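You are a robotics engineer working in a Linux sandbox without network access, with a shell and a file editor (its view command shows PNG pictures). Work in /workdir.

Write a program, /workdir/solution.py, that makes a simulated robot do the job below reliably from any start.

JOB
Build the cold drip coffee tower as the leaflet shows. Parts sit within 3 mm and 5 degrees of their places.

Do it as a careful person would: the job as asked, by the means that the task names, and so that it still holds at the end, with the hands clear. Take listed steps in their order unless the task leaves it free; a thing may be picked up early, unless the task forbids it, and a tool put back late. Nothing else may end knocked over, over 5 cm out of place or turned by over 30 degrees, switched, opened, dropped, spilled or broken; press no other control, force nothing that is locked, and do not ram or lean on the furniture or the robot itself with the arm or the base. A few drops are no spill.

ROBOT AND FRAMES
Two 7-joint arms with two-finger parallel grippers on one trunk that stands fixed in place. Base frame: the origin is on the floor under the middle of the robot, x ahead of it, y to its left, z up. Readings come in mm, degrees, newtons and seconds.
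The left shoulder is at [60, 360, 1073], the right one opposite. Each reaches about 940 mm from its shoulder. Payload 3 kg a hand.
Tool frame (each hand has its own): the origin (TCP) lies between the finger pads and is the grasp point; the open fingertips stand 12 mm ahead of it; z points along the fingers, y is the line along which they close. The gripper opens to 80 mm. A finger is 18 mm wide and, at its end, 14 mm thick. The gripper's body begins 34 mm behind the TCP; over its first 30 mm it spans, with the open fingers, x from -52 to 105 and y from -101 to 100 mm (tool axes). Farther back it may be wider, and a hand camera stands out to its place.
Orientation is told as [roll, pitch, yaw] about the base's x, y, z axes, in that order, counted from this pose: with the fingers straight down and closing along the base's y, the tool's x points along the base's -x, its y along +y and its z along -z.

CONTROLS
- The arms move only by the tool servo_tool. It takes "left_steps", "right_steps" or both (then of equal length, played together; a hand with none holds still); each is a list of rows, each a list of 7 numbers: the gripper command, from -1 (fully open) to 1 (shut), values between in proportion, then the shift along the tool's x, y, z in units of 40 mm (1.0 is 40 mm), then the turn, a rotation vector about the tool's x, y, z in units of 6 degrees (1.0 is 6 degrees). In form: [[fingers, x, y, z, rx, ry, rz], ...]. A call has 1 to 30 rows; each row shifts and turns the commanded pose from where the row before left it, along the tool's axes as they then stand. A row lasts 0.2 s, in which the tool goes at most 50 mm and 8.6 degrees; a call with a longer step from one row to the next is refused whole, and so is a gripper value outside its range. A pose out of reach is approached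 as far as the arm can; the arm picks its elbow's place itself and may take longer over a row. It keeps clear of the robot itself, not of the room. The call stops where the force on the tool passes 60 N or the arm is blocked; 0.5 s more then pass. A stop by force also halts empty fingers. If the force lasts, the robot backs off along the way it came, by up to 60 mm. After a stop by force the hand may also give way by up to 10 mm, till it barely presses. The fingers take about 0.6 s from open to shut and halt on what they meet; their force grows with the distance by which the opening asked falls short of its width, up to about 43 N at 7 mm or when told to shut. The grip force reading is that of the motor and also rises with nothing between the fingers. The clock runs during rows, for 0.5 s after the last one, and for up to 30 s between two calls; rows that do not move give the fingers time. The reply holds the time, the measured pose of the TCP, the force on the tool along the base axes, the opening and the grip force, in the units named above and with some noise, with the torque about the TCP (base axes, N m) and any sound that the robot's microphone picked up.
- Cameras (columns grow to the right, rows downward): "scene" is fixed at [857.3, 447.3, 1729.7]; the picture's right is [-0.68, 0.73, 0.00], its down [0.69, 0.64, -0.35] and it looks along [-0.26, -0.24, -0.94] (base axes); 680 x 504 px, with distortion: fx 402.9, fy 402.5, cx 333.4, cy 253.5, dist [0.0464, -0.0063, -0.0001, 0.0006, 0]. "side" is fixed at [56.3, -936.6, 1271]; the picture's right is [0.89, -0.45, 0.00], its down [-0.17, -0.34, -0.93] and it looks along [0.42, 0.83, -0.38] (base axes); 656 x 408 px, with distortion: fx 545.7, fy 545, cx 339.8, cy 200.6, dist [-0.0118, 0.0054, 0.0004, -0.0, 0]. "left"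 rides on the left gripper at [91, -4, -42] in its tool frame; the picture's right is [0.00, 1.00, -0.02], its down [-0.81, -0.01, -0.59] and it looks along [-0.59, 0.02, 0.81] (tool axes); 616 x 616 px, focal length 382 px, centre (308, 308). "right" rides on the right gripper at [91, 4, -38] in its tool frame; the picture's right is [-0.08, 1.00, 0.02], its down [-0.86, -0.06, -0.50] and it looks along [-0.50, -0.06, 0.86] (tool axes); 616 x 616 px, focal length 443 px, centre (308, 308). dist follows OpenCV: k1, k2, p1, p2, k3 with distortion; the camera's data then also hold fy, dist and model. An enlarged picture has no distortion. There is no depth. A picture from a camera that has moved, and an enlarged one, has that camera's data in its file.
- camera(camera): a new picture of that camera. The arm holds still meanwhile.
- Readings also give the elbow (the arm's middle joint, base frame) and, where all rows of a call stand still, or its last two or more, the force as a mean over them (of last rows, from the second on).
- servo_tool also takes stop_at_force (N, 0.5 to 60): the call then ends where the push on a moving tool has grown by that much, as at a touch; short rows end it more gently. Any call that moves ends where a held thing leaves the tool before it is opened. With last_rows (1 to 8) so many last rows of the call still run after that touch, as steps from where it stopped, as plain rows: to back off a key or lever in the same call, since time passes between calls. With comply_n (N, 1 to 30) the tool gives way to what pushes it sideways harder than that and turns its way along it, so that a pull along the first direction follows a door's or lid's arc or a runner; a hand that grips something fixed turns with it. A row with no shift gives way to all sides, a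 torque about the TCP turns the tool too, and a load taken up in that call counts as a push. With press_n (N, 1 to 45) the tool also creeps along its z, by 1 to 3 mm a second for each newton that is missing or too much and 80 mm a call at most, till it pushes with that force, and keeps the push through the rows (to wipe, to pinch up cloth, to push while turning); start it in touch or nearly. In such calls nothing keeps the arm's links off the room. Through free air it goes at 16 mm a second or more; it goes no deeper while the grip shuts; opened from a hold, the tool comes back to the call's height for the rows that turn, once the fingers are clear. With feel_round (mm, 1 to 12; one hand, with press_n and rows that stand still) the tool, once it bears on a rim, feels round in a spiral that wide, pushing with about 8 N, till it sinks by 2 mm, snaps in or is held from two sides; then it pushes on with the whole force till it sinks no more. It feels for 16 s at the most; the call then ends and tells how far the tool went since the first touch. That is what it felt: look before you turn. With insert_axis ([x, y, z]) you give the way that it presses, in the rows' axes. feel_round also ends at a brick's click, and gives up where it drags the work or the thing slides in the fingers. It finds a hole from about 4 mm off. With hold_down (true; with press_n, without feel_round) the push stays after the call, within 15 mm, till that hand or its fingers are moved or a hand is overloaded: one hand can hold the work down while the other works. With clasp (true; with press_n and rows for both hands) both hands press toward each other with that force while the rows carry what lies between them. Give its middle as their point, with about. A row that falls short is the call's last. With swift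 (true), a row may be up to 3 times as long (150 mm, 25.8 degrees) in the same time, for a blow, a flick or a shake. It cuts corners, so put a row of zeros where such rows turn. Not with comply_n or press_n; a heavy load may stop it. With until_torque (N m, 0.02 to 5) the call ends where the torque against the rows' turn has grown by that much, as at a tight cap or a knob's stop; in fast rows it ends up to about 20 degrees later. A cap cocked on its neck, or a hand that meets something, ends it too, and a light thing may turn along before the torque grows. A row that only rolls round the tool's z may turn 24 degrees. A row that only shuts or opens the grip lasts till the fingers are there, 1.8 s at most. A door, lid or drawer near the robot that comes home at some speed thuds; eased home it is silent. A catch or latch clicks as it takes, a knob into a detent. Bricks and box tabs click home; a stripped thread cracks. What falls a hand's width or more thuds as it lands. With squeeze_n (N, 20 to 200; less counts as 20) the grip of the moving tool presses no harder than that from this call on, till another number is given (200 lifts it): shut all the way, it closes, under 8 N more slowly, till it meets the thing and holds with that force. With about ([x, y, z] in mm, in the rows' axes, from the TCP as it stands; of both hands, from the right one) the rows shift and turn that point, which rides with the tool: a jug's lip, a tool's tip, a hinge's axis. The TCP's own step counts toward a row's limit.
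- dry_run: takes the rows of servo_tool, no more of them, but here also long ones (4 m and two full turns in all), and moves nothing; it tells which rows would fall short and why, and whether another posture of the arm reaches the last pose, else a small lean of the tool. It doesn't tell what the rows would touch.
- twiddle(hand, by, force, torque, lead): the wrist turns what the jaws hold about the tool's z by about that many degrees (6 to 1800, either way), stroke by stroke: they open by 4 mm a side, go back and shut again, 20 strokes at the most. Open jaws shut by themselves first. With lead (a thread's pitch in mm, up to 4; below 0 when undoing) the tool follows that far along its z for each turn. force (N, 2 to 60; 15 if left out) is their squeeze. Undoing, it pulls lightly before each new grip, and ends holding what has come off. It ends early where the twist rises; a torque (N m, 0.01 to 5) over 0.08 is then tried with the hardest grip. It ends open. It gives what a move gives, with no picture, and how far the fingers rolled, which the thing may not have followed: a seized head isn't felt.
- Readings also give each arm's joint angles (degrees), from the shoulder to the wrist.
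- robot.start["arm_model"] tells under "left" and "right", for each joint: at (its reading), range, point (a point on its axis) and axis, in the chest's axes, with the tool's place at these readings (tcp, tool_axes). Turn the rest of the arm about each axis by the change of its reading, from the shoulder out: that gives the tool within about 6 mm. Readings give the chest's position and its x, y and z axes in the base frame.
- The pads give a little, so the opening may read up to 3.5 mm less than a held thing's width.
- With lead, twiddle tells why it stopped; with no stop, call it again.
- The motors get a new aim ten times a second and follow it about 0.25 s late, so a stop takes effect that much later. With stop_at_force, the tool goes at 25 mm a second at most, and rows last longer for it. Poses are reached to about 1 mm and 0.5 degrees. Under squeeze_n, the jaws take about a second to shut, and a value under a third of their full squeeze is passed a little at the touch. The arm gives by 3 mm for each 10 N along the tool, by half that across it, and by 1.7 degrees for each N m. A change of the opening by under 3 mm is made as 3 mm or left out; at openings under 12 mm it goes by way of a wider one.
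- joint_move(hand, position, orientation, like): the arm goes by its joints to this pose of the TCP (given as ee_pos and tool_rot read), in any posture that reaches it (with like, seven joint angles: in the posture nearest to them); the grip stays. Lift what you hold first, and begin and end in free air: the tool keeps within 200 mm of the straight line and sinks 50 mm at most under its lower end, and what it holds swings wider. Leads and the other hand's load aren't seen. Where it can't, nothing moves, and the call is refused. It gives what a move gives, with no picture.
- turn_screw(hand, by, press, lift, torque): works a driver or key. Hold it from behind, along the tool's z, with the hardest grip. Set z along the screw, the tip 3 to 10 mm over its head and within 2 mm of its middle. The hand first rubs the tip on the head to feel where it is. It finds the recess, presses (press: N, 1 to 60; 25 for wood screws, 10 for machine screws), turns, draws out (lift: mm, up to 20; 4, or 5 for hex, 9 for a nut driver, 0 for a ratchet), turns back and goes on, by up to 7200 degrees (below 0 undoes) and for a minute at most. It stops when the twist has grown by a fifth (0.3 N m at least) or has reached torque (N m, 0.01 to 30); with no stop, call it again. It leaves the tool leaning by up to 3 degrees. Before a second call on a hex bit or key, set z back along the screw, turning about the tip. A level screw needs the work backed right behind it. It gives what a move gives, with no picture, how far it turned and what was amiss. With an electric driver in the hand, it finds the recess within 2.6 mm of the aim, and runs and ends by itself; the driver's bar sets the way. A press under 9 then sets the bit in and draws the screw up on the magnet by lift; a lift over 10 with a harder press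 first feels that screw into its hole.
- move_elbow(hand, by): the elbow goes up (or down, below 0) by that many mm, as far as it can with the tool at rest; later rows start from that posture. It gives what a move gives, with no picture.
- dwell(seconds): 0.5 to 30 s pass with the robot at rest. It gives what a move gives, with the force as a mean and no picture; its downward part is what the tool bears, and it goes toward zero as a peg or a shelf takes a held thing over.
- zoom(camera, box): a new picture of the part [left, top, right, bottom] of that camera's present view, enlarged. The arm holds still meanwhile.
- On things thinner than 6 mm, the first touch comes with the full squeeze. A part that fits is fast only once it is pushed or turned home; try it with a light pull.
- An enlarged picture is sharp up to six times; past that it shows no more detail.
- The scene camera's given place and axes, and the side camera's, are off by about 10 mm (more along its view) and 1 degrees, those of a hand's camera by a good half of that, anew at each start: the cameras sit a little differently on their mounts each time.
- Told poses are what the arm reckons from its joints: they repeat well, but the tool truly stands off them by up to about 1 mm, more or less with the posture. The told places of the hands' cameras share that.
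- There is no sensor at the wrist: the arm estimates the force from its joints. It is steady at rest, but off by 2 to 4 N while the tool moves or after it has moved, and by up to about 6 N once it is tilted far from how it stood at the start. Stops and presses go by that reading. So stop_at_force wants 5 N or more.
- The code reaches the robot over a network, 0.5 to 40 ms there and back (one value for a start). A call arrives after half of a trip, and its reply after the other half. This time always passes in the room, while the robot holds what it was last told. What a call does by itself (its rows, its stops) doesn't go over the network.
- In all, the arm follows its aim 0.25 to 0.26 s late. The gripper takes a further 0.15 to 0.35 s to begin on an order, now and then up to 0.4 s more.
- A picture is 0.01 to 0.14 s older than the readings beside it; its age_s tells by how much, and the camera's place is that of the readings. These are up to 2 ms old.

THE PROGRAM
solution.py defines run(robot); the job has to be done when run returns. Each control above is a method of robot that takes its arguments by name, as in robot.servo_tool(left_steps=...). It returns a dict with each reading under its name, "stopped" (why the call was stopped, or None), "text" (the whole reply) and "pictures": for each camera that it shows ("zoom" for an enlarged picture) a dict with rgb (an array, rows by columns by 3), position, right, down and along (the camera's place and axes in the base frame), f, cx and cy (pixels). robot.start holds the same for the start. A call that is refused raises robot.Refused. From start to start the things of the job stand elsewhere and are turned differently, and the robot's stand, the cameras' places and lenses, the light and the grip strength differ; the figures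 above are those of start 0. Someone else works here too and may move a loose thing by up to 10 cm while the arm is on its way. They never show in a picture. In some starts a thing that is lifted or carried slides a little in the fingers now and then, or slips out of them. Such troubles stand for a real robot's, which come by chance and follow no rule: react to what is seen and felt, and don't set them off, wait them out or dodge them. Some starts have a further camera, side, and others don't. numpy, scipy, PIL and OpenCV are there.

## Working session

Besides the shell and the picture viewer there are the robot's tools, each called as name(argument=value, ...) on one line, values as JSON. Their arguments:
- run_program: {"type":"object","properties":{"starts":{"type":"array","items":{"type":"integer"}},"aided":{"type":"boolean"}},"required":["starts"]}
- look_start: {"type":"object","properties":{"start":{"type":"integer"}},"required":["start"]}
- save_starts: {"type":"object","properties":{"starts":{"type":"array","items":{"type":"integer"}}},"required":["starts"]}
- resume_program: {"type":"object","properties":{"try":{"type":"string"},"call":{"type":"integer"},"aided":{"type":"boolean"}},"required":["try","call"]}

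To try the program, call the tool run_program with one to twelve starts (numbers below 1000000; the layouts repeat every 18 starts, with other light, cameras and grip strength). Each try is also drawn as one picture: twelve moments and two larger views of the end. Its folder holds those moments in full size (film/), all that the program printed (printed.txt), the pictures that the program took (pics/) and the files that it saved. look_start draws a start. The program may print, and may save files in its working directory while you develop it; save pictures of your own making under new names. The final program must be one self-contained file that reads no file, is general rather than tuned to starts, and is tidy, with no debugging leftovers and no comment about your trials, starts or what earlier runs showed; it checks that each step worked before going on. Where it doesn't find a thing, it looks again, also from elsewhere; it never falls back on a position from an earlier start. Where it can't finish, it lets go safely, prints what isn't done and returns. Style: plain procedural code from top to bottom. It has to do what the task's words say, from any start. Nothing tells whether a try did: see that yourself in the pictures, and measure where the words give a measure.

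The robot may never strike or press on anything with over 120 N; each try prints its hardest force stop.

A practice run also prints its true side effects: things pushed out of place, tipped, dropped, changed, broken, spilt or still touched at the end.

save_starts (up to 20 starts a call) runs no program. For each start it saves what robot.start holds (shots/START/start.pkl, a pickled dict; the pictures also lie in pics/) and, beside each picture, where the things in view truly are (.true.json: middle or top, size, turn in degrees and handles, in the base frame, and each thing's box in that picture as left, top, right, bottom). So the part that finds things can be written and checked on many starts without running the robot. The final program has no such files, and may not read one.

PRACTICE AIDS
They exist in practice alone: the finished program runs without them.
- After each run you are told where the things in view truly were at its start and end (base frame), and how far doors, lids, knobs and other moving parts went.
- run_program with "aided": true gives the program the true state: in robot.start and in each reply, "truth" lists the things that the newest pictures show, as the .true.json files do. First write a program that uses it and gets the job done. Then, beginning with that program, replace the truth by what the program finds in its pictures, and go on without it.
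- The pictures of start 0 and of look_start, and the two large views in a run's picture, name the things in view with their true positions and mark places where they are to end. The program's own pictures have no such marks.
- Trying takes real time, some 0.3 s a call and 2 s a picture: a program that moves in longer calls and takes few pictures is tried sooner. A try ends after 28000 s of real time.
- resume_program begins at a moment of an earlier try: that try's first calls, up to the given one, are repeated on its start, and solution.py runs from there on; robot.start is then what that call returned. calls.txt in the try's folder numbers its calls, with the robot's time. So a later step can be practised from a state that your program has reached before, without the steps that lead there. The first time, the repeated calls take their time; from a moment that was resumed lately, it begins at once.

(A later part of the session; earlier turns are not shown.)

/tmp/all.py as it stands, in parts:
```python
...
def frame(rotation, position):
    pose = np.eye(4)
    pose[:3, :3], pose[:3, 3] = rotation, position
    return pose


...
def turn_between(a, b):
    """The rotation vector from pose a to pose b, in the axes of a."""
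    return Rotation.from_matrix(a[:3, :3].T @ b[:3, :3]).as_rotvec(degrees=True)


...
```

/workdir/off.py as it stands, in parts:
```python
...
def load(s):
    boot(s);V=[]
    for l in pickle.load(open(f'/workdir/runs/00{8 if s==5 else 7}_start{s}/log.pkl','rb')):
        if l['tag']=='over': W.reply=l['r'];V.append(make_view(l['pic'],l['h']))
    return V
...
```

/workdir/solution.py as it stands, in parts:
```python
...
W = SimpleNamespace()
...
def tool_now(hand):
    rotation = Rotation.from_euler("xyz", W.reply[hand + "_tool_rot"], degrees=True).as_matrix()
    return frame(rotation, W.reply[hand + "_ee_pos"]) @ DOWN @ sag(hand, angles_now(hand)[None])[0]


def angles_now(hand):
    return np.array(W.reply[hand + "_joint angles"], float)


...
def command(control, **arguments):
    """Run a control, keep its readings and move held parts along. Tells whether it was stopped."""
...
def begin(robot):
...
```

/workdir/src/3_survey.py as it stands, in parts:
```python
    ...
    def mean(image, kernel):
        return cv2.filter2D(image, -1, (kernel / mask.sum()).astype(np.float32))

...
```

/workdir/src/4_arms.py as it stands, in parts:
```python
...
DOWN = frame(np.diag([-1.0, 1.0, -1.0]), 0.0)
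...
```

```bash
cd /workdir && cat src/dev.py off.py ed.py build.sh; cat runs/009_start2/dev.txt | cut -c1-220 | head -150
```

```text
# ---- dev wrapper
import pickle as _pk, time as _tm, sys as _sys, traceback as _tb, copy as _cp
np.set_printoptions(suppress=True, precision=1, linewidth=200, legacy='1.25')
_L = dict(fits=[], pics=0, states=[], path=[])
def _wrap(name):
    def deco(f):
        g = globals()[name]; globals()[name] = lambda *a, **k: f(g, *a, **k)
    return deco
def _strip(v): return SimpleNamespace(**{k: x for k, x in vars(v).items() if k not in ('rgb', 'features', 'free')})
@_wrap('look')
def _(g, *a, **k):
    v = g(*a, **k); v.n = _L['pics']; _L['pics'] += 1; _L.setdefault('views', []).append(_strip(v)); _L['views'][-1].reply = {k: x for k, x in W.reply.items() if k not in ('pictures', 'text', 'arm_model')}; return v
@_wrap('fit')
def _(g, views, items, others, spread, pivot=None):
    r = g(views, items, others, spread, pivot)
    if W.post and _sys._getframe(2).f_code.co_name not in ('locate', '<listcomp>'):
        _L['fits'].append(([_strip(v) for v in views], items, list(others), spread, pivot, r.items))
        print('   fit#%d' % (len(_L['fits']) - 1), items[0].kind, [v.hand[0] + str(v.n) for v in views], 'sh %.2f n %d' % (r.share, r.count), r.change[:6], 'dbt %.1f' % length(r.doubt[:3]))
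    return r
@_wrap('command')
def _(g, c, **k):
    r = g(c, **k)
    _L['path'].append((c, W.reply['clock'], [angles_now(h) for h in HANDS], [W.reply[h + '_gripper_width'] for h in HANDS], [W.reply[h + '_ft_force'] for h in HANDS], [W.reply[h + '_torque'] for h in HANDS]))
    x = [l for l in W.reply['text'].split('\n') if not l.startswith(('left_', 'right_', 'chest', 'clock'))]
    if r or x: print('   !', c, W.reply['clock'], (' '.join(x) or W.reply['stopped'])[:150])
    return r
@_wrap('glide')
def _(g, hand, target, step=12.0, force=None):
    a = tool_now(hand); f = np.array(W.reply[hand + '_ft_force']); r = g(hand, target, step, force); b = tool_now(hand)
    print('   glide', hand[0], _sys._getframe(2).f_code.co_name, (target - a)[:3, 3], 'left', (target - b)[:3, 3], '%.1f' % length(turn_between(b, target)), 'dF', W.reply[hand + '_ft_force'] - f, 'w', W.reply[hand + '_gripper_width'], 'HIT' * r)
    return r
@_wrap('swing')
def _(g, hand, q):
    g(hand, q)
    if W.post: print('   swing', hand[0], W.reply['clock'], tool_now(hand)[:3, 3].round(), q.round(), 'dq %.0f' % abs(q - angles_now(hand)).max(), 'w', W.reply[hand + '_gripper_width'])
@_wrap('grip')
def _(g, name, move):
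    r = g(name, move); print('   grip', name, '%.1f' % move.grasp.width, W.reply[move.hand + '_gripper_width'], W.reply[move.hand + '_gripper_force'], r); return r
def _desc(m):
    p = m.grasp.pose; return '%s[%d,%d,%d t%d %s w%d]%.1f' % (m.hand[0], *p[:3, 3], 180.4 - lean(p), '^' if p[2, 0] > .01 else 'v' if p[2, 0] < -.01 else '-', m.grasp.width, m.cost)
def _state(): return _cp.deepcopy({k: v for k, v in vars(W).items() if k not in ('robot', 'arms', 'room', 'reply')} | {'reply': {k: v for k, v in W.reply.items() if k != 'pictures'}})
for _n in ('pick', 'hand_over', 'place'):
    @_wrap(_n)
    def _(g, name, move, _n=_n):
        _L['states'].append((_n, name, move, _state()))
        print(_n.upper(), name, _desc(move), 't', W.reply['clock'], 'state', len(_L['states']) - 1); return g(name, move)
@_wrap('survey')
def _(g):
    g(); print('SURVEY table %.1f wide %.3f tall %.3f' % (W.table, W.wide, W.tall), {k[:8]: ball(v)[0][:2].round().tolist() for k, v in W.items.items()})
@_wrap('run')
def _(g, robot):
    import io, contextlib
    out = io.StringIO()
    with contextlib.redirect_stdout(out):
        try: g(robot)
        except Exception: print('CRASH', _tb.format_exc())
    open('dev.txt', 'w').write(out.getvalue()); _L['end'] = _state(); _L['room'] = getattr(W, 'room', None)
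    _L['start'] = {k: v for k, v in robot.start.items() if k != 'pictures'}
    _pk.dump(_L, open('dev.pkl', 'wb'))
    print([l[:110] for l in out.getvalue().split('\n') if l and not l.startswith((' ', 'PICK', 'HAND_', 'PLACE', 'SURVEY', 'before', 'after'))][-4:])
import glob,pickle,time,sys
import tools
from tools import truth,mont
exec(compile(''.join(open(f).read() for f in sorted(glob.glob('/workdir/src/[0-9]_*.py'))),'/tmp/all.py','exec'))
open('/tmp/all.py','w').write(''.join(open(f).read() for f in sorted(glob.glob('/workdir/src/[0-9]_*.py'))))
np.set_printoptions(suppress=True,precision=2,linewidth=200,legacy='1.25')
NAMES={'base':'tower base','upright':'tower upright','carafe':'glass carafe'}
def boot(s):
    st=W.reply=pickle.load(open(f'/workdir/shots/{s}/start.pkl','rb'));W.arms={};W.held={}
    W.random=np.random.default_rng(0);W.trim={h:np.zeros(13) for h in HANDS}
    for h in HANDS: learn_arm(h,st)
    W.told_mount={h:inverse(tool_now(h))@camera_pose(st['pictures'][h]) for h in HANDS}
def load(s):
    boot(s);V=[]
    for l in pickle.load(open(f'/workdir/runs/00{8 if s==5 else 7}_start{s}/log.pkl','rb')):
        if l['tag']=='over': W.reply=l['r'];V.append(make_view(l['pic'],l['h']))
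    return V
def draw(view,items,others=(),k=2,crop=True,gain=None):
    e=expected_edges(view,items,others)
    im=np.clip(view.rgb[...,::-1]*(gain or 150/W.white[view.hand].mean()),0,255).astype(np.uint8)
    lo,hi=np.zeros(2,int),np.array(im.shape[1::-1])
    if crop and len(e.points):
        c=(e.pixels.min(0)+e.pixels.max(0))/2;r=np.ptp(e.pixels,axis=0).max()/2+14
        lo=np.maximum(c-r,0).astype(int);hi=np.minimum(c+r,hi).astype(int)
    im=im[lo[1]:hi[1],lo[0]:hi[0]];k=900/max(im.shape[:2]);im=cv2.resize(im,None,fx=k,fy=k,interpolation=cv2.INTER_CUBIC)
    if len(e.points):
        o,c=edge_offsets(edge_strengths(view,e,6))
        for p,oo,cc in zip(e.pixels,o,c):
            cv2.circle(im,tuple(np.rint((p-lo+.5)*k-.5).astype(int).tolist()),2,(0,255,0) if cc and abs(oo)<1.5 else (0,0,255),-1)
    return im
STARTS=[0,1,2,3,5,6,8,10,11,12,14,15,16]
def sv(s):
    w,V,things,pts=pickle.load(open(f'/tmp/sv{s}.pkl','rb'));vars(W).update(w);return V,things,pts
def sub(f,a,b,n=1):
    f='/workdir/src/'+f if '/' not in f else f
    s=open(f).read(); assert s.count(a)>=1,('missing',a[:70]); assert n!=1 or s.count(a)==1,('multi',a[:70]); open(f,'w').write(s.replace(a,b))
def fun(f,name,new):
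    "replace a whole top-level function"
    import re
    f='/workdir/src/'+f; s=open(f).read(); m=re.search(r'^def '+name+r'\(.*?(?=^\S|\Z)',s.replace('\ndef '+name+'(','\ndef '+name+'('),re.S|re.M)
    i=s.index('def '+name+'(');m=re.compile(r'^\S',re.M).search(s,s.index('\n',i));j=m.start() if m else len(s)
    open(f,'w').write(s[:i]+(new.strip('\n')+'\n\n\n' if new.strip() else '')+s[j:])
#!/bin/bash
cd /workdir; cat src/[0-9]_*.py > solution.py; [ "$1" = final ] || cat src/dev.py >> solution.py; python3 -c "import solution" && wc -l solution.py
   ! servo_tool 3.9 left joints allow a turn about the tool's z of: [210.0, -110.0]
   ! servo_tool 26.5 right joints allow a turn about the tool's z of: [180.0, -270.0]
SURVEY table 762.2 wide 1.112 tall 0.980 {'base': [730.0, 76.0], 'first up': [684.0, 438.0], 'second u': [659.0, 332.0], 'pale she': [573.0, 118.0], 'dark she': [851.0, 241.0], 'valve ho': [848.0, -39.0], 'tank lid': [73
   swing r 80.5 [ 382. -362. 1226.] [ -6. -49. -14. 145.  34.  81. -37.] dq 0 w 54.0
PICK first upright l[8,0,93 t75 ^ w66]0.5 t 80.5 state 0
   ! servo_tool 82.2 left joints allow a turn about the tool's z of: [270.0, -180.0]
   swing l 85.0 [ 549.  347. 1047.] [  3.  -5.  -1. 126.  -0.  66. -88.] dq 1 w 75.0
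   swing l 87.8 [648. 332. 855.] [   3.   31.   -0.  106.    1.   58. -177.] dq 1 w 75.0
   fit#0 upright ['l12'] sh 1.00 n 71 [-0.   0.1  0.7  0.   0.  -0. ] dbt 2.1
   ! servo_tool 91.5 left joints allow a turn about the tool's z of: [60.0, -330.0]
   glide l pick [ -6.8  -0.3 -53.6] left [-0.9  0.5  0.3] 0.1 dF [ 0.5  0.2 -0.8] w 75.0 
   ! servo_tool 92.2 left joints allow a turn about the tool's z of: [60.0, -330.0]
   glide l settle [-0.9  0.5  0.3] left [ 0.7 -0.3  0.4] 0.5 dF [-0.1 -1.1 -0.1] w 75.0 
   ! servo_tool 92.9 left joints allow a turn about the tool's z of: [60.0, -330.0]
   glide l settle [ 0.7 -0.3  0.4] left [-0.3  0.3 -0.8] 0.5 dF [-1.3  1.6 -0.5] w 75.0 
   ! servo_tool 93.6 left joints allow a turn about the tool's z of: [60.0, -330.0]
   glide l settle [-0.3  0.3 -0.8] left [-0.1  0.2  0.3] 0.1 dF [0.3 0.  0.2] w 75.0 
   ! servo_tool 95.7 left joints allow a turn about the tool's z of: [60.0, -330.0]
   glide l pick [ -1.7   0.1 -23.5] left [-0.4 -0.4  0.2] 0.1 dF [ 1.1 -1.1  0.4] w 75.0 
   ! servo_tool 97.4 left joints allow a turn about the tool's z of: [60.0, -330.0]
   grip first upright 66.7 66.4 50.3 True
   ! servo_tool 99.7 left joints allow a turn about the tool's z of: [60.0, -330.0]
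   glide l pick [ 0.  0. 50.] left [ 0.1 -0.  -0.2] 0.0 dF [ 0.4  0.4 -5.1] w 66.4 
PLACE first upright l[8,0,93 t75 ^ w66]1.0 t 99.7 state 1
   swing l 101.8 [652. 252. 857.] [   4.   31.    1.  107.   27.   55. -122.] dq 1 w 66.4
   swing l 103.8 [674. 179. 904.] [  5.  30.   3. 106.  52.  56. -66.] dq 1 w 66.4
   swing l 105.8 [702. 117. 918.] [  6.  32.   6. 105.  79.  54. -14.] dq 0 w 66.4
   swing l 107.8 [729.  78. 929.] [  6.  35.   9. 104. 106.  51.  39.] dq 2 w 66.4
   fit#1 base ['l13', 'r14'] sh 0.79 n 352 [-0.6  1.3  0.1  0.   0.  -0. ] dbt 0.3
   fit#2 base ['l13'] sh 0.88 n 24 [-0.1 -0.  -0.3  0.   0.   0. ] dbt 0.8
   fit#3 base ['r14'] sh 0.79 n 328 [ 0.8  1.  -0.4  0.   0.   0. ] dbt 0.6
   fit#4 upright ['l13', 'r14'] sh 0.57 n 394 [ 0.8 -0.4 -0.2  0.2 -0.1 -0. ] dbt 0.2
   fit#5 upright ['l13', 'r14'] sh 0.56 n 394 [ 0.8 -0.4 -0.2  0.2 -0.1 -0. ] dbt 0.2
   fit#6 upright ['l13', 'r14'] sh 0.56 n 393 [-0. -0. -0.  0. -0.  0.] dbt 0.2
   fit#7 upright ['l13', 'r14'] sh 0.56 n 394 [ 0.8 -0.4 -0.2  0.2 -0.1 -0. ] dbt 0.2
   fit#8 upright ['l13', 'r14'] sh 0.56 n 393 [-0. -0. -0.  0. -0.  0.] dbt 0.2
   ! servo_tool 112.9 left joints allow a turn about the tool's z of: [250.0, -80.0]
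   glide l line_up [ 22.6 -51.9 -42. ] left [ 0.2  0.9 -0.5] 0.3 dF [0.  0.4 0.5] w 66.4 
   ! servo_tool 113.6 left joints allow a turn about the tool's z of: [250.0, -80.0]
   glide l settle [ 0.2  0.9 -0.5] left [-0.6 -0.4  0.1] 0.3 dF [ 0.7 -1.2 -0.5] w 66.4 
   ! servo_tool 114.3 left joints allow a turn about the tool's z of: [250.0, -80.0]
   glide l settle [-0.6 -0.4  0.1] left [1.  0.1 0.3] 0.3 dF [ 0.6  0.3 -0.1] w 66.4 
   ! servo_tool 115.0 left joints allow a turn about the tool's z of: [250.0, -80.0]
   glide l settle [1.  0.1 0.3] left [-0.4 -0.2  0.4] 0.5 dF [ 0.1 -0.7 -0.9] w 66.4 
   fit#9 base ['l15', 'r16'] sh 0.75 n 322 [0.1 0.5 0.1 0.  0.  0.2] dbt 0.3
   fit#10 base ['l15', 'r16'] sh 0.75 n 322 [0.1 0.5 0.1 0.  0.  0.2] dbt 0.3
   fit#11 base ['l15', 'r16'] sh 0.74 n 322 [-0. -0.  0.  0.  0.  0.] dbt 0.3
   fit#12 base ['l15', 'r16'] sh 0.74 n 323 [0.1 0.5 0.1 0.  0.  0.2] dbt 0.3
   fit#13 base ['l15', 'r16'] sh 0.74 n 322 [-0. -0.  0.  0.  0.  0.] dbt 0.3
   fit#14 base ['l15'] sh 0.68 n 42 [-0.2 -0.1 -0.4  0.   0.   0. ] dbt 0.7
   fit#15 base ['r16'] sh 0.77 n 279 [ 0.9  0.8 -0.2  0.   0.   0. ] dbt 0.6
   fit#16 upright ['l15', 'r16'] sh 0.56 n 433 [ 1.1 -0.4  0.1  0.  -0.1  0. ] dbt 0.3
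   fit#17 upright ['l15', 'r16'] sh 0.56 n 433 [ 1.1 -0.4  0.1  0.  -0.1  0. ] dbt 0.3
   fit#18 upright ['l15', 'r16'] sh 0.56 n 433 [ 0. -0.  0. -0. -0.  0.] dbt 0.3
   fit#19 upright ['l15', 'r16'] sh 0.55 n 434 [ 1.1 -0.4  0.1  0.  -0.1  0. ] dbt 0.3
   fit#20 upright ['l15', 'r16'] sh 0.56 n 434 [ 0. -0.  0. -0. -0.  0.] dbt 0.3
   ! servo_tool 116.7 left joints allow a turn about the tool's z of: [250.0, -80.0]
   glide l settle [-0.9  0.4 -0.8] left [-0.1  0.  -0.2] 0.5 dF [0.4 0.3 1.2] w 66.4 
   ! servo_tool 117.4 left joints allow a turn about the tool's z of: [250.0, -80.0]
   glide l settle [-0.1  0.  -0.2] left [-0.4 -0.1 -0.1] 0.5 dF [-0.2  0.  -0.1] w 66.4 
   ! servo_tool 118.1 left joints allow a turn about the tool's z of: [250.0, -80.0]
   glide l settle [-0.4 -0.1 -0.1] left [ 0.8 -0.2 -0.3] 0.2 dF [-0.4  0.8  0.1] w 66.4 
   ! servo_tool 119.6 left joints allow a turn about the tool's z of: [250.0, -80.0] stopped in row 5 (left hand): the force on the tool changed by as much as was asked; th
   glide l place [ 0.8 -0.2 -9.3] left [ 0.  -0.1 -7.3] 0.1 dF [0.6 0.7 0.2] w 66.4 HIT
   fit#21 base ['l17', 'r18'] sh 0.78 n 306 [ 0.1  0.1  0.4  0.   0.  -0.1] dbt 0.3
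   fit#22 base ['l17'] sh 0.67 n 44 [-0.2 -0.1 -0.3  0.   0.   0. ] dbt 0.7
   fit#23 base ['r18'] sh 0.73 n 282 [ 0.9  0.8 -0.2  0.   0.   0. ] dbt 0.6
   fit#24 upright ['l17', 'r18'] sh 0.64 n 439 [-0.7  0.4 -0.4 -0.3  0.   0. ] dbt 0.2
   fit#25 upright ['l17', 'r18'] sh 0.63 n 439 [-0.8  0.4 -0.4 -0.3  0.   0. ] dbt 0.2
   fit#26 upright ['l17', 'r18'] sh 0.64 n 439 [-0.  0.  0. -0. -0. -0.] dbt 0.2
   fit#27 upright ['l17', 'r18'] sh 0.64 n 439 [-0.7  0.4 -0.4 -0.3  0.   0. ] dbt 0.2
   fit#28 upright ['l17', 'r18'] sh 0.64 n 439 [-0.  0.  0. -0. -0.  0.] dbt 0.2
before release [22.3  0.4]
   ! servo_tool 121.7 left joints allow a turn about the tool's z of: [250.0, -80.0]
   ! servo_tool 124.4 left joints allow a turn about the tool's z of: [250.0, -80.0]
   glide l place [-22.8  53.3  25.3] left [-0.1  0.2 -0.8] 0.1 dF [ 0.2 -1.2 -1. ] w 70.4 
   fit#29 base ['l19', 'r20'] sh 0.70 n 439 [ 0.3 -0.1  0.4  0.   0.  -0.1] dbt 0.2
   fit#30 base ['l19', 'r20'] sh 0.70 n 439 [ 0.3 -0.1  0.4  0.   0.  -0.1] dbt 0.2
   fit#31 base ['l19', 'r20'] sh 0.70 n 439 [-0. -0.  0.  0.  0.  0.] dbt 0.2
   fit#32 base ['l19', 'r20'] sh 0.70 n 440 [ 0.3 -0.1  0.4  0.   0.  -0.1] dbt 0.2
   fit#33 base ['l19', 'r20'] sh 0.71 n 439 [ 0. -0.  0.  0.  0. -0.] dbt 0.2
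   fit#34 base ['l19'] sh 0.95 n 103 [ 0.3 -0.8 -0.3  0.   0.   0. ] dbt 0.5
   fit#35 base ['r20'] sh 0.65 n 338 [-0.2  0.8  0.3  0.   0.   0. ] dbt 0.7
   fit#36 upright ['l19', 'r20'] sh 0.09 n 448 [ 4.9 -1.6  0.7 -5.4 -3.4  0.8] dbt 1.4
   fit#37 upright ['l19', 'r20'] sh 0.20 n 428 [ 13.3  -2.7  -2.3 -10.9   4.6  -0.4] dbt 1.3
   fit#38 upright ['l19', 'r20'] sh 0.20 n 429 [ 0.1 -0.1  0.1 -0.1  0.1 -0.4] dbt 1.0
   fit#39 upright ['l19', 'r20'] sh 0.19 n 377 [ 12.7  -4.8 -25.  -11.2   1.3   0.2] dbt 0.8
   fit#40 upright ['l19', 'r20'] sh 0.18 n 378 [ 0.3 -0.5 -0.5  0.1  0.3  0.1] dbt 0.6
after release [23.6 12. ]
PICK second upright l[9,0,94 t60 v w66]0.6 t 124.4 state 2
   ! servo_tool 127.0 left joints allow a turn about the tool's z of: [250.0, -80.0]
   swing l 129.1 [701. 185. 862.] [ 3. 41.  3. 93. 48. 65.  5.] dq 1 w 74.3
   swing l 131.2 [684. 439. 853.] [  1.  45.  -5.  82. -11.  80. -26.] dq 0 w 74.3
   fit#41 upright ['l21'] sh 1.00 n 202 [-0.5 -0.   1.   0.   0.   0. ] dbt 0.3
   ! servo_tool 134.8 left joints allow a turn about the tool's z of: [200.0, -170.0]
   glide l pick [-13.5   6.1 -50.4] left [ 0.3 -0.1  0.6] 0.1 dF [-0.4 -1.5  2.6] w 74.3 
   ! servo_tool 135.5 left joints allow a turn about the tool's z of: [200.0, -170.0]
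   glide l settle [ 0.3 -0.1  0.6] left [-0.5  0.4 -0.8] 0.2 dF [ 0.2  0.8 -1.1] w 74.3 
   ! servo_tool 136.2 left joints allow a turn about the tool's z of: [200.0, -170.0]
   glide l settle [-0.5  0.4 -0.8] left [ 0.6 -0.1  0.7] 0.2 dF [ 0.  -0.2 -0.1] w 74.3 
   ! servo_tool 136.9 left joints allow a turn about the tool's z of: [200.0, -170.0]
   glide l settle [ 0.6 -0.1  0.7] left [-0.9  0.4 -0.4] 0.5 dF [ 0.2  1.5 -1. ] w 74.3 
   ! servo_tool 139.0 left joints allow a turn about the tool's z of: [200.0, -170.0]
   glide l pick [ -3.6   1.7 -23.6] left [ 0.9 -0.2  0.2] 0.2 dF [-0.6 -0.6  1.5] w 74.3 
   ! servo_tool 140.8 left joints allow a turn about the tool's z of: [200.0, -170.0]
   grip second upright 66.7 66.4 49.7 True
   ! servo_tool 143.1 left joints allow a turn about the tool's z of: [200.0, -180.0]
   glide l pick [ 0.  0. 50.] left [ 0.3 -0.1  0.2] 0.0 dF [ 1.5  2.2 -3.9] w 66.4 
PLACE second upright l[9,0,94 t60 v w66]0.9 t 143.1 state 3
   swing l 144.2 [659. 401. 883.] [  0.  36.  -5.  93.   3.  76. -42.] dq 1 w 66.4
   swing l 147.2 [681. 193. 944.] [   5.   21.    2.  118.   89.   49. -131.] dq 2 w 66.4
   fit#42 base ['l22', 'r23'] sh 0.84 n 349 [0.1 1.  0.1 0.  0.  0.1] dbt 0.2
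   fit#43 base ['l22'] sh 0.89 n 138 [-0.3 -0.2 -0.6  0.   0.   0. ] dbt 0.6
   fit#44 base ['r23'] sh 0.81 n 214 [0.6 0.6 0.4 0.  0.  0. ] dbt 0.9
   fit#45 upright ['l22', 'r23'] sh 0.70 n 176 [-0.3 -0.3  1.2  0.1  0.3  0.1] dbt 0.4
   fit#46 upright ['l22', 'r23'] sh 0.70 n 173 [-0.4 -0.3  1.2  0.1  0.4  0.1] dbt 0.5
   fit#47 upright ['l22', 'r23'] sh 0.71 n 173 [-0.  -0.   0.   0.   0.1  0. ] dbt 0.4
   fit#48 upright ['l22', 'r23'] sh 0.71 n 172 [-0.5 -0.3  1.3  0.1  0.5  0.2] dbt 0.4
   fit#49 upright ['l22', 'r23'] sh 0.71 n 172 [ 0. -0. -0.  0. -0.  0.] dbt 0.4
   ! servo_tool 152.4 left joints allow a turn about the tool's z of: [70.0, -250.0]
   glide l line_up [ 19.2 -46.4 -57.1] left [-0.7  0.7 -0.7] 0.1 dF [-0.4  0.9  1.1] w 66.4 
   ! servo_tool 153.1 left joints allow a turn about the tool's z of: [70.0, -250.0]
   glide l settle [-0.7  0.7 -0.7] left [0.2 0.  0.7] 0.1 dF [ 0.2 -1.1  0.5] w 66.4 
   ! servo_tool 153.8 left joints allow a turn about the tool's z of: [70.0, -250.0]
   glide l settle [0.2 0.  0.7] left [-0.4 -0.8 -0.3] 0.1 dF [-0.3 -1.1 -0.5] w 66.4 
   ! servo_tool 154.5 left joints allow a turn about the tool's z of: [70.0, -250.0]
   glide l settle [-0.4 -0.8 -0.3] left [ 0.2 -0.1  0. ] 0.1 dF [ 1.   0.3 -0.1] w 66.4 
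   fit#50 base ['l24', 'r25'] sh 0.66 n 391 [ 0.3  0.2  0.7  0.   0.  -0.1] dbt 0.2
   fit#51 base ['l24', 'r25'] sh 0.66 n 392 [ 0.3  0.2  0.7  0.   0.  -0.1] dbt 0.2
   fit#52 base ['l24', 'r25'] sh 0.67 n 391 [-0. -0.  0.  0.  0. -0.] dbt 0.2
   fit#53 base ['l24', 'r25'] sh 0.66 n 391 [ 0.3  0.2  0.7  0.   0.  -0.1] dbt 0.2
   fit#54 base ['l24', 'r25'] sh 0.66 n 391 [-0. -0.  0.  0.  0. -0.] dbt 0.2
   fit#55 base ['l24'] sh 0.77 n 165 [-0.4 -0.3 -0.4  0.   0.   0. ] dbt 0.6
   fit#56 base ['r25'] sh 0.72 n 226 [0.8 0.7 0.1 0.  0.  0. ] dbt 0.9
   fit#57 upright ['l24', 'r25'] sh 0.66 n 276 [-0.8 -0.1 -0.1 -0.3  0.7 -0.2] dbt 0.3
   fit#58 upright ['l24', 'r25'] sh 0.66 n 276 [-0.8 -0.1 -0.1 -0.3  0.8 -0.2] dbt 0.3
   fit#59 upright ['l24', 'r25'] sh 0.68 n 274 [ 0.  -0.  -0.  -0.2 -0.  -0.1] dbt 0.3
   fit#60 upright ['l24', 'r25'] sh 0.66 n 276 [-0.8 -0.1 -0.1 -0.3  0.8 -0.2] dbt 0.3
   fit#61 upright ['l24', 'r25'] sh 0.68 n 275 [ 0.  -0.  -0.  -0.2 -0.  -0.1] dbt 0.3
   ! servo_tool 156.2 left joints allow a turn about the tool's z of: [70.0, -250.0]
   glide l settle [ 0.1  0.2 -0.5] left [-0.1  0.2 -0.2] 0.4 dF [-1.7  0.6 -0.9] w 66.4 
   ! servo_tool 156.9 left joints allow a turn about the tool's z of: [70.0, -250.0]
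   glide l settle [-0.1  0.2 -0.2] left [-0.1  0.3 -0. ] 0.2 dF [0.7 0.5 0.3] w 66.4 
   ! servo_tool 157.6 left joints allow a turn about the tool's z of: [70.0, -250.0]
   glide l settle [-0.1  0.3 -0. ] left [ 0.7 -0.1  0.2] 0.2 dF [ 0.9 -2.2  0.6] w 66.4 
   ! servo_tool 159.3 left joints allow a turn about the tool's z of: [70.0, -250.0]
   glide l place [ 0.7 -0.1 -8.8] left [-0.4  0.   0.9] 0.3 dF [0.1 0.9 1. ] w 66.4 
   ! servo_tool 160.6 left joints allow a turn about the tool's z of: [70.0, -250.0]
   glide l place [ -0.4   0.  -11.7] left [-0.3 -0.4 -0.5] 0.2 dF [ 0.1  1.5 -1.7] w 66.4 
   ! servo_tool 162.2 left joints allow a turn about the tool's z of: [70.0, -250.0] stopped in row 5 (left hand): the force on the tool changed by as much as was asked; th
```

```bash
cd /workdir && grep -v "joints allow a turn about the tool's z of: [^]]*]$" runs/009_start2/dev.txt | grep -v "glide . settle" | awk 'NR>108' | cut -c1-200 | grep -v "fit#" ; grep "fit#" runs/009_start2/dev.txt | tail -12
```

```text
before release [1.8 1.2]
   glide l place [-20.3  48.4  39.1] left [ 0.4 -0.6 -0.3] 0.1 dF [ 0.7 -1.1 -4.1] w 70.4 
after release [0.7 0.5]
PICK carafe l[7,0,75 t75 ^ w52]2.0 t 167.6 state 4
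   swing l 175.6 [ 495.  163. 1002.] [   8.   -7.    5.  142.   57.   54. -113.] dq 1 w 60.3
   swing l 178.6 [577. 154. 920.] [ 23.  15.   5. 124. -41.  49. -69.] dq 1 w 60.3
   swing l 181.6 [ 629. -100.  890.] [  39.   37.    4.  106. -140.   45.  -26.] dq 1 w 60.3
   glide l pick [ 26.2  -7.2 -32.1] left [-0.8 -0.5  0.1] 0.3 dF [-1.1 -1.3  0.2] w 60.3 
   glide l pick [  5.4  -1.1 -20.1] left [-0.1 -1.1  0.2] 0.6 dF [ 0.2 -0.5  0.5] w 60.3 
   grip carafe 52.3 52.6 50.2 True
   glide l pick [ 0.  0. 50.] left [-0.7  0.4 -0. ] 0.0 dF [-0.2 -0.8 -2.4] w 52.6 
PLACE carafe l[7,0,75 t75 ^ w52]2.7 t 193.2 state 5
   swing l 194.5 [645. -23. 910.] [  39.   34.    5.  109. -113.   59.  -36.] dq 1 w 52.6
   swing l 196.2 [668.  51. 909.] [  36.   33.    3.  111. -106.   62.  -37.] dq 1 w 52.6
   glide l line_up [ 52.8  22.2 -41.1] left [-1.2 -0.7 -0.6] 0.2 dF [-1.2  1.4  0.4] w 52.6 
   ! servo_tool 209.4 left joints allow a turn about the tool's z of: [180.0, -150.0] stopped in row 7 (left hand): the force on the tool changed by as much as was asked; t
   glide l place [-0.6 -0.1 -9.4] left [ 0.3  0.4 -3.3] 0.1 dF [ 0.4 -0.9  1. ] w 52.6 HIT
before release [2.4 0.7]
   glide l place [-54.6 -21.9  21.8] left [-0.  -0.6  0. ] 0.0 dF [2.2 0.7 1.5] w 56.6 
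after release [1.4 0.1]
   swing l 217.5 [626.  64. 955.] [ 39.  25.   3. 116. -95.  70. -35.] dq 0 w 56.6
   swing l 219.6 [ 516.  315. 1113.] [ 17. -19.  -1. 136. -36.  65. -46.] dq 1 w 56.6
   swing l 221.6 [ 379.  355. 1229.] [ -4. -63.  -5. 155.  23.  60. -58.] dq 1 w 56.6
PICK pale shelf r[39,0,15 t15 ^ w66]0.8 t 221.6 state 6
   swing r 226.6 [540. 134. 940.] [ 44.  36.   6.  84. -15.  67. -48.] dq 1 w 75.0
   swing r 227.7 [552. 162. 856.] [ 45.  49.   6.  77. -21.  63. -55.] dq 0 w 75.0
   glide r pick [  3.1  -6.6 -54.4] left [-0.5  0.3  0.4] 0.2 dF [1.3 1.6 1. ] w 75.0 
   glide r pick [  1.6  -1.8 -24. ] left [-0.5 -0.4 -0.6] 0.4 dF [ 0.4 -1.2  2.2] w 75.0 
   grip pale shelf 66.7 66.4 50.2 True
   glide r pick [ 0.  0. 50.] left [ 0.5 -0.3 -0.2] 0.1 dF [-0.9  1.5 -4.7] w 66.4 
HAND_OVER pale shelf l[-36,26,6 t90 - w13]0.6 t 240.1 state 7
   swing r 242.2 [537. 121. 936.] [ 40.  28.   7. 101.  -9.  46.  -3.] dq 1 w 66.4
   swing r 244.6 [ 629. -139. 1122.] [ 16.  -2.   4. 121.  14.  38.  39.] dq 3 w 66.4
   swing l 249.5 [ 612.  -25. 1120.] [ 11.  25.  10.  91.  63.  84. -49.] dq 1 w 25.6
   glide l hand_over [-14.3 -28.3 -14.2] left [ 0.3 -0.2  0.7] 0.4 dF [0.5 0.5 2.2] w 25.6 
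   grip pale shelf 13.7 13.9 50.0 True
   glide r hand_over [-19.2 -16.5  54.4] left [ 0.5 -0.6  0. ] 0.0 dF [ 1.5 -0.8  0.5] w 74.3 
   swing r 266.3 [ 381. -362. 1226.] [ -6. -49. -14. 145.  34.  81. -37.] dq 0 w 74.3
PLACE pale shelf l[-36,26,6 t90 - w13]2.8 t 266.3 state 8
   swing l 268.7 [534.  12. 968.] [ 29.  26.   9.  96.  -2.  80. -86.] dq 1 w 13.7
   swing l 270.9 [ 620.   22. 1046.] [  43.   26.    5.   98.  -68.   83. -121.] dq 0 w 13.7
   swing l 272.6 [ 663.    7. 1032.] [  45.   27.   -1.  109. -107.   74. -132.] dq 0 w 13.7
   glide l line_up [ 55.7  24.9 -26.4] left [-0.1 -1.6 -0.1] 0.4 dF [-0.9 -2.2  1.5] w 13.7 
Not done: the tower is no longer where it was
   swing l 282.8 [ 757.   54. 1140.] [  38.   27.   -3.   93.  -99.   66. -140.] dq 0 w 13.7
   swing l 285.2 [ 575.  336. 1214.] [ 17. -18.  -4. 124. -38.  63. -99.] dq 0 w 13.7
   swing l 287.7 [ 379.  355. 1228.] [ -4. -63.  -5. 155.  23.  60. -58.] dq 2 w 13.7
   fit#146 upright ['l42', 'r43'] sh 0.32 n 309 [ 2.4  0.7 -0.9  0.   0.   0.7] dbt 1.4
   fit#147 upright ['l42', 'r43'] sh 0.32 n 308 [ 0.3  0.2 -0.1  0.   0.   0.1] dbt 1.2
   fit#148 upright ['l42', 'r43'] sh 0.33 n 310 [ 2.5  0.8 -0.9  0.   0.   0.8] dbt 1.4
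   fit#149 upright ['l42', 'r43'] sh 0.32 n 308 [ 0.2  0.2 -0.1  0.   0.   0.1] dbt 1.2
   fit#150 upright ['l42'] sh 0.46 n 209 [ 0.   0.1 -0.1  0.   0.   0. ] dbt 0.6
   fit#151 upright ['r43'] sh 0.00 n 98 [-0.  0. -0.  0.  0.  0.] dbt 1.7
   fit#152 pale shelf ['l42', 'r43'] sh 0.87 n 23 [ 0.8 -0.   0.4 -0.  -0.2  0. ] dbt 1.7
   fit#153 upright ['l44', 'r45'] sh 0.23 n 231 [-0.5  0.3 -0.1  0.   0.  -0.2] dbt 1.3
   fit#154 upright ['l44', 'r45'] sh 0.23 n 230 [-0.7  0.2 -0.   0.   0.  -0.3] dbt 1.6
   fit#155 upright ['l44', 'r45'] sh 0.23 n 230 [-0.1 -0.1  0.   0.   0.  -0.1] dbt 1.2
   fit#156 upright ['l44', 'r45'] sh 0.23 n 231 [-0.6  0.3 -0.1  0.   0.  -0.3] dbt 1.6
   fit#157 upright ['l44', 'r45'] sh 0.23 n 231 [-0.1 -0.1  0.   0.   0.  -0. ] dbt 1.2
```

```bash
cd /workdir && grep -v "joints allow a turn about the tool's z of: [^]]*]$" runs/009_start0/dev.txt | grep -v "fit#" | cut -c1-200 | grep -v swing; head -c 1500 runs/009_start0/calls.txt | tail -c 600; grep servo runs/009_start2/calls.txt | sed -n 4,8p | cut -c1-300
```

```text
SURVEY table 692.1 wide 0.910 tall 0.930 {'base': [717.0, 96.0], 'first up': [661.0, 351.0], 'second u': [620.0, 432.0], 'pale she': [894.0, 432.0], 'dark she': [564.0, 82.0], 'valve ho': [786.0, -38.
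PICK first upright l[9,0,126 t75 ^ w30]1.3 t 79.9 state 0
   glide l pick [ -6.5  -0.1 -54.7] left [ 0.3 -0.3  0.6] 0.3 dF [ 2.2 -0.4 -0.4] w 38.9 
   glide l settle [ 0.3 -0.3  0.6] left [-0.1  0.2 -0.7] 0.4 dF [ 0.2 -0.3 -1. ] w 38.9 
   glide l settle [-0.1  0.2 -0.7] left [-0.1 -0.2  0.8] 0.3 dF [-0.2  0.1  0. ] w 38.9 
   glide l settle [-0.1 -0.2  0.8] left [-0.2  0.  -0.7] 0.3 dF [-0.3  0.2 -0.7] w 38.9 
   glide l pick [ -1.7   0.1 -24.5] left [ 0.1  0.1 -0. ] 0.3 dF [-0.4  0.9  0.8] w 38.9 
   grip first upright 30.9 30.4 42.8 True
   glide l pick [ 0.  0. 50.] left [ 0.4 -0.1  0.5] 0.1 dF [-1.  -1.2 -1.8] w 30.4 
PLACE first upright l[9,0,126 t75 ^ w30]1.3 t 99.8 state 1
   glide l line_up [ -3.3 -58.  -43.6] left [ 0.3  0.3 -0.6] 0.5 dF [2.9 1.2 1.2] w 30.4 
   glide l settle [ 0.3  0.3 -0.6] left [-0.3 -0.2  0.6] 0.3 dF [-0.2 -1.2 -0.3] w 30.4 
   glide l settle [-0.3 -0.2  0.6] left [-0.1 -0.1 -0.4] 0.3 dF [-0.3 -0.4 -0.3] w 30.4 
   glide l settle [-0.1 -0.1 -0.4] left [-0.2 -0.2 -0. ] 0.2 dF [-1.2  0.9  0. ] w 30.4 
   glide l settle [-0.3 -0.4 -0.2] left [0.7 0.1 0.4] 0.1 dF [0.3 0.2 0.3] w 30.4 
   glide l settle [0.7 0.1 0.4] left [-0.  -0.2  0.3] 0.2 dF [-0.2 -0.4  0.1] w 30.4 
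   glide l settle [-0.  -0.2  0.3] left [0.1 0.7 0.1] 0.3 dF [1.5 1.  0.4] w 30.4 
   glide l place [ 0.1  0.7 -8.9] left [-0.4  0.2 -0.3] 0.3 dF [0.2 0.3 0. ] w 30.4 
   glide l place [ -0.4   0.2 -11.8] left [ 0.2 -0.4  0.5] 0.3 dF [-1.7 -0.1 -1. ] w 30.4 
   ! servo_tool 123.3 left joints allow a turn about the tool's z of: [250.0, -70.0] stopped in row 6 (left hand): the force on the tool changed by as much as was asked; th
   glide l place [ 0.2 -0.4 -6.5] left [ 0.1 -0.3 -4.2] 0.4 dF [-0.3  0.1  1.4] w 30.4 HIT
before release [0.6 0.3]
   glide l place [ 3.8 58.  24.7] left [ 0.   0.4 -0.7] 0.1 dF [-1.1 -1.2  0.1] w 35.4 
after release [0.4 0.2]
PICK second upright l[10,0,89 t60 v w54]0.7 t 128.6 state 2
   glide l pick [-13.1   0.4 -51.2] left [-0.4 -0.2  0.2] 0.3 dF [-0.1  0.6  1.8] w 62.4 
   glide l settle [-0.4 -0.2  0.2] left [0.2 0.5 0.2] 0.6 dF [-0.3 -0.5 -1. ] w 62.4 
   glide l settle [0.2 0.5 0.2] left [-0.5 -0.3  0.4] 0.4 dF [-0.3 -0.5  0. ] w 62.4 
   glide l settle [-0.5 -0.3  0.4] left [-0.  -0.4  0. ] 0.2 dF [-0.5  0.9 -0.6] w 62.4 
   glide l pick [ -3.    0.  -23.2] left [ 0.4 -0.3 -0.4] 0.5 dF [ 0.7 -1.1 -0.2] w 62.4 
   grip second upright 54.6 54.4 42.7 True
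   glide l pick [ 0.  0. 50.] left [ 0.3 -0.2  0.3] 0.0 dF [-0.6  1.6 -2. ] w 54.4 
PLACE second upright l[10,0,89 t60 v w54]1.1 t 146.7 state 3
   glide l line_up [ -3.2 -50.  -57.6] left [ 0.4 -0.9 -0.3] 0.3 dF [ 0.1 -0.2  2.6] w 54.4 
   glide l settle [ 0.4 -0.9 -0.3] left [0.2 0.6 0.9] 0.5 dF [-0.2  0.3 -0.6] w 54.4 
   glide l settle [0.2 0.6 0.9] left [-0.7 -0.1 -0.1] 0.4 dF [-0.6  0.1 -1.1] w 54.4 
   glide l settle [-0.7 -0.1 -0.1] left [ 0.5 -0.3 -0.3] 0.4 dF [ 0.5 -0.1  0.2] w 54.4 
   glide l settle [ 0.3  0.4 -0.9] left [-0.2 -0.1 -0.6] 0.3 dF [-1.   0.  -0.1] w 54.4 
   glide l settle [-0.2 -0.1 -0.6] left [-0.5 -0.1  0.5] 0.5 dF [ 0.2 -0.2  0.1] w 54.4 
   glide l settle [-0.5 -0.1  0.5] left [ 0.2  0.3 -0.4] 0.3 dF [ 0.4  0.  -1.1] w 54.4 
   glide l place [ 0.2  0.3 -9.4] left [0.3 0.3 0.4] 0.3 dF [0.3 0.5 1.1] w 54.4 
   glide l place [  0.3   0.3 -11.1] left [ 0.2 -0.5 -0.5] 0.4 dF [ 0.9 -1.7 -0.4] w 54.4 
   ! servo_tool 167.8 left joints allow a turn about the tool's z of: [120.0, -250.0] stopped in row 6 (left hand): the force on the tool changed by as much as was asked; t
   glide l place [ 0.2 -0.5 -7.5] left [ 0.2 -0.5 -5. ] 0.2 dF [-1.2  0.5  1.5] w 54.4 HIT
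before release [1.2 0.9]
   glide l place [ 3.2 51.9 40. ] left [ 0.1 -0.2 -0. ] 0.0 dF [ 0.4 -0.2 -2.5] w 58.5 
after release [1.8 1.1]
PICK carafe l[7,0,72 t45 ^ w42]0.8 t 173.2 state 4
   glide l pick [ -8.9 -18.4 -47.2] left [ 0.3 -0.7  0.6] 0.3 dF [-0.9  0.4  1.4] w 50.3 
   glide l settle [ 0.3 -0.7  0.6] left [ 0.1  0.1 -0.2] 0.2 dF [-0.1  0.  -1.7] w 50.3 
   glide l settle [ 0.1  0.1 -0.2] left [ 0.2  0.  -0.1] 0.2 dF [ 0.1 -0.1  0.3] w 50.3 
   glide l pick [ -1.9  -3.6 -22.3] left [-0.2  0.3 -0.3] 0.4 dF [ 1.3 -0.3 -0.2] w 50.3 
   grip carafe 42.8 43.7 42.6 True
   glide l pick [ 0.  0. 50.] left [-0.4 -0.7  0.5] 0.0 dF [-0.6  1.8 -4.6] w 43.7 
PLACE carafe l[7,0,72 t45 ^ w42]5.6 t 194.3 state 5
Not done: there is no free route
.7 s servo_tool
51 93.5 s servo_tool
52 95.8 s servo_tool
53 97.5 s servo_tool
54 99.8 s servo_tool
55 101.6 s joint_move
56 104.7 s joint_move
57 107.8 s joint_move
58 108.8 s dwell
59 108.8 s camera
60 108.9 s zoom
61 113.3 s servo_tool
62 114.0 s servo_tool
63 114.8 s servo_tool
64 115.5 s servo_tool
65 115.5 s camera
66 115.5 s zoom
67 117.1 s servo_tool
68 117.8 s servo_tool
69 118.5 s servo_tool
70 120.2 s servo_tool
71 121.6 s servo_tool
72 123.3 s servo_tool
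73 123.3 s camera
74 123.3 s zoom
75 125.9 s servo_tool
76 128.6 s servo_tool
77 128.6 s zoom
78 128.7 s zoom
79 131.4 s servo_to48 91.5 s servo_tool
49 92.2 s servo_tool
50 92.9 s servo_tool
51 93.6 s servo_tool
52 95.7 s servo_tool
```

View /workdir/runs/009_start2/film.png

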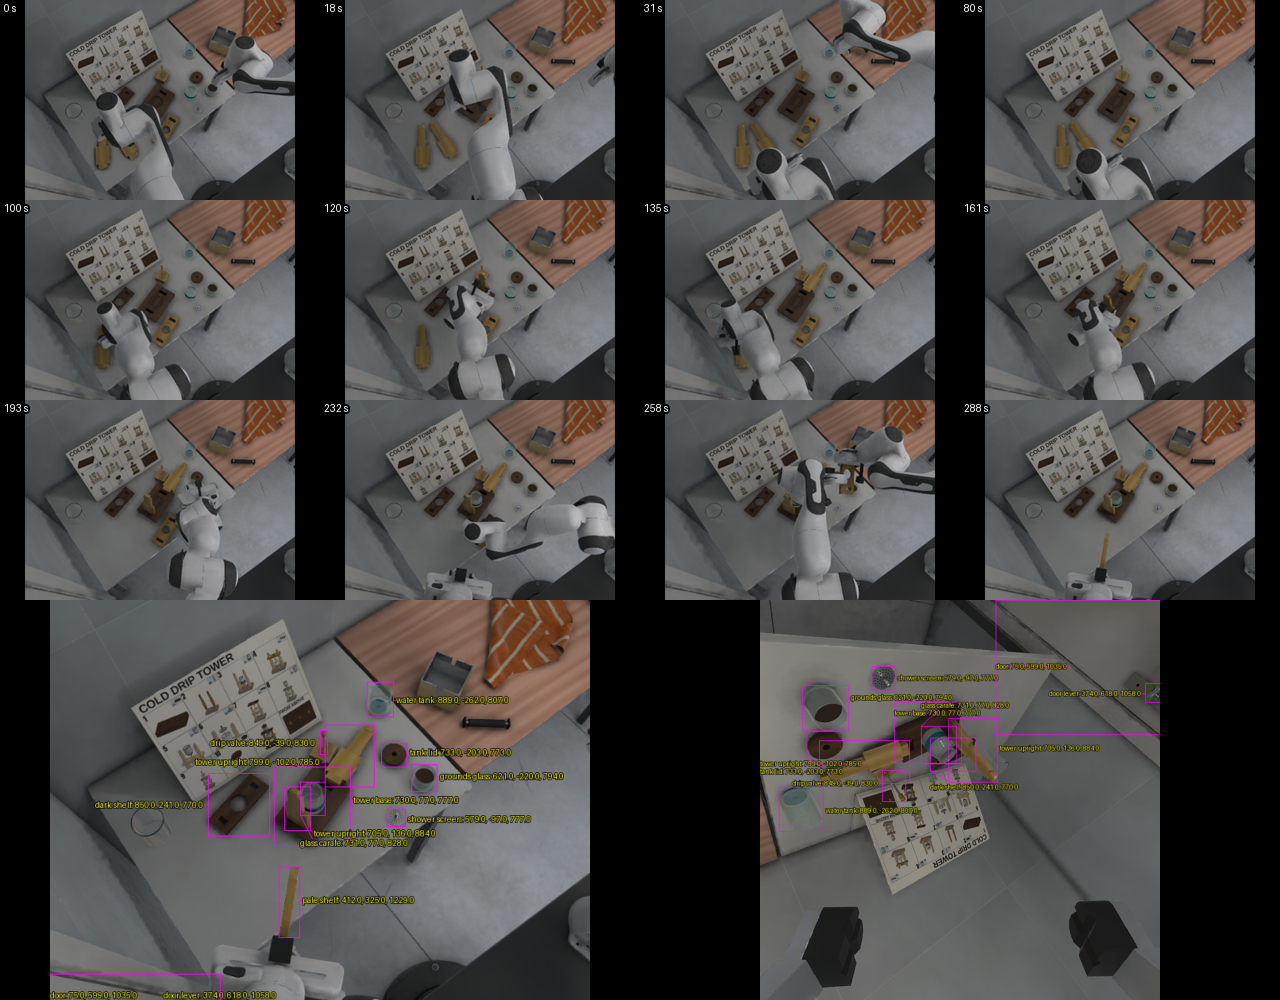

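```bash
cd /workdir && cat > t2.py <<'E'
from off import *
import re
for s in (0,2):
    L=pickle.load(open(f'runs/009_start{s}/dev.pkl','rb'))
    D=[]
    for v in L['views']:
        r=v.reply;h=v.hand
        T=frame(Rotation.from_euler("xyz",r[h+"_tool_rot"],degrees=True).as_matrix(),r[h+"_ee_pos"])@DOWN
        D.append(np.r_[(v.tool-T)[:3,3],turn_between(T,v.tool)])
    D=np.array(D);print(s,'cam-vs-reading mean',D.mean(0),'std',D.std(0))
    R=[(v.tool[:3,3],v.reply['right_ee_pos'],v.reply['right_tool_rot'],v.reply['right_joint angles']) for v in L['views'][13:30] if v.hand=='right']
    for r in R: print(*r)
    X=np.array([[float(x) for x in (a+' '+b).split()] for a,b in re.findall(r'settle \[(.*?)\] left \[(.*?)\]',open(f'runs/009_start{s}/dev.txt').read())])
    print('corr',[np.corrcoef(X[:,k],X[:,k+3])[0,1].round(2) for k in range(3)],X.std(0))
print(L['end']['reply']['text'])
E
python3 t2.py
```

```text
0 cam-vs-reading mean [ 0.14  0.02  0.11  0.04 -0.02  0.04] std [0.26 0.27 0.26 0.05 0.04 0.09]
[ 384.27 -401.14  969.74] [384.0, -400.9, 970.0] [94.8, 40.3, -19.0] [-22.3, 6.8, -23.4, 155.1, 69.4, 103.2, -33.0]
[ 384.27 -401.13  969.73] [384.0, -401.0, 969.9] [94.8, 40.3, -19.0] [-22.3, 6.8, -23.4, 155.1, 69.4, 103.2, -33.0]
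[ 384.27 -401.14  969.73] [384.0, -400.9, 969.9] [94.8, 40.3, -19.0] [-22.3, 6.8, -23.4, 155.1, 69.4, 103.2, -33.0]
[ 384.26 -401.14  969.73] [384.0, -400.9, 969.9] [94.8, 40.3, -19.0] [-22.3, 6.8, -23.4, 155.1, 69.4, 103.2, -33.0]
[ 384.27 -401.16  969.73] [384.2, -400.9, 969.9] [94.8, 40.3, -19.1] [-22.3, 6.8, -23.4, 155.1, 69.4, 103.2, -33.0]
[ 384.36 -401.04  969.73] [384.3, -400.7, 969.9] [94.7, 40.3, -19.0] [-22.3, 6.8, -23.4, 155.1, 69.4, 103.2, -33.0]
[ 384.27 -401.04  969.74] [384.2, -400.8, 970.0] [94.8, 40.3, -19.0] [-22.3, 6.8, -23.4, 155.1, 69.4, 103.2, -33.0]
[ 384.36 -401.04  969.63] [384.2, -400.8, 969.9] [94.8, 40.3, -19.0] [-22.3, 6.8, -23.4, 155.1, 69.4, 103.2, -33.0]
corr [-0.38, -0.52, -0.49] [0.35 0.36 0.53 0.33 0.3  0.46]
2 cam-vs-reading mean [ 0.02  0.03  0.13 -0.02  0.01  0.04] std [0.17 0.14 0.17 0.04 0.04 0.02]
[ 381.88 -361.52 1225.75] [381.7, -361.6, 1225.4] [37.6, -24.7, 8.5] [-5.6, -49.0, -13.7, 145.3, 34.0, 80.5, -37.2]
[ 381.88 -361.52 1225.75] [381.7, -361.6, 1225.4] [37.6, -24.7, 8.5] [-5.6, -49.0, -13.7, 145.3, 34.0, 80.5, -37.2]
[ 381.78 -361.52 1225.76] [381.7, -361.6, 1225.5] [37.6, -24.7, 8.5] [-5.6, -49.0, -13.7, 145.3, 34.0, 80.5, -37.2]
[ 381.87 -361.42 1225.75] [381.8, -361.5, 1225.4] [37.6, -24.7, 8.5] [-5.6, -49.0, -13.7, 145.3, 34.0, 80.5, -37.2]
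[ 381.88 -361.52 1225.76] [381.7, -361.5, 1225.5] [37.6, -24.7, 8.5] [-5.6, -49.0, -13.7, 145.3, 34.0, 80.5, -37.2]
[ 381.88 -361.52 1225.76] [381.7, -361.5, 1225.5] [37.6, -24.7, 8.5] [-5.6, -49.0, -13.7, 145.3, 34.0, 80.5, -37.2]
[ 381.78 -361.52 1225.76] [381.7, -361.5, 1225.5] [37.6, -24.7, 8.5] [-5.6, -49.0, -13.7, 145.3, 34.0, 80.5, -37.2]
[ 381.88 -361.52 1225.75] [381.7, -361.6, 1225.5] [37.6, -24.7, 8.5] [-5.6, -49.0, -13.7, 145.3, 34.0, 80.5, -37.2]
corr [0.1, -0.02, -0.3] [1.5  3.13 1.44 0.52 0.4  0.39]
clock: 287.7
left_ee_pos: [379.0, 354.4, 1228.7]
left_tool_rot: [7.2, -37.4, -46.1]
left_ft_force: [0.2, -0.4, -0.1]
left_torque: [0.14, 0.11, -0.12]
left_gripper_width: 13.7
left_gripper_force: 49.6
left_joint angles: [-2.5, -63.5, -6.1, 155.5, 21.4, 59.7, -56.5]
left_elbow: [-186.0, 357.9, 1286.8]
right_ee_pos: [381.6, -361.4, 1225.6]
right_tool_rot: [37.6, -24.5, 8.6]
right_ft_force: [0.5, 2.2, 0.2]
right_torque: [-0.28, 0.11, -0.14]
right_gripper_width: 74.3
right_gripper_force: 0.1
right_joint angles: [-5.6, -48.9, -13.7, 145.1, 33.9, 80.7, -37.0]
right_elbow: [-127.2, -361.0, 1341.0]
chest position: [0.2, 0.1, 1073.0]
chest axes: [[1.0, 0.0001, -0.0001], [-0.0001, 1.0, 0.0], [0.0001, 0.0, 1.0]]
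```

```bash
cd /workdir && cat src/[0-9]_*.py > solution.py && cat >> solution.py <<'E'

def run(robot):
    import pickle
    begin(robot); h='left'; out=[]
    def go(tag,rows,**k):
        if rows is None: command('dwell',seconds=1.0)
        else: command('servo_tool',left_steps=[[-1,r[0]/40,r[1]/40,r[2]/40,0,0,0] for r in rows],**k)
        out.append((tag,np.sum(rows,axis=0) if rows else np.zeros(3),tool_now(h),W.reply['left_ft_force'],angles_now(h),W.reply['clock']))
    go('dwell',None)
    for i in range(3): go('zero',[(0,0,0)])
    for i in range(8): go('y.2',[(0,.2,0)])
    for i in range(2): go('dwell',None)
    for i in range(3): go('zero',[(0,0,0)]*3)
    for i in range(8): go('z2',[(0,0,2)])
    for i in range(6): go('z+-',[(0,0,2*(-1)**(i+1))]*2)
    for i in range(6): go('z+-still',[(0,0,2*(-1)**(i+1))]*2+[(0,0,0)]*6)
    for i in range(6): go('z+-force',[(0,0,1*(-1)**(i+1))]*4,stop_at_force=6)
    for i in range(6): go('z+-slow',[(0,0,.2*(-1)**(i+1))]*20)
    for i in range(4): go('big',[(0,10*(-1)**i,0)]*3); go('dwell',None)
    pickle.dump(out,open('x.pkl','wb'))
E
```

```text
(no output)
```

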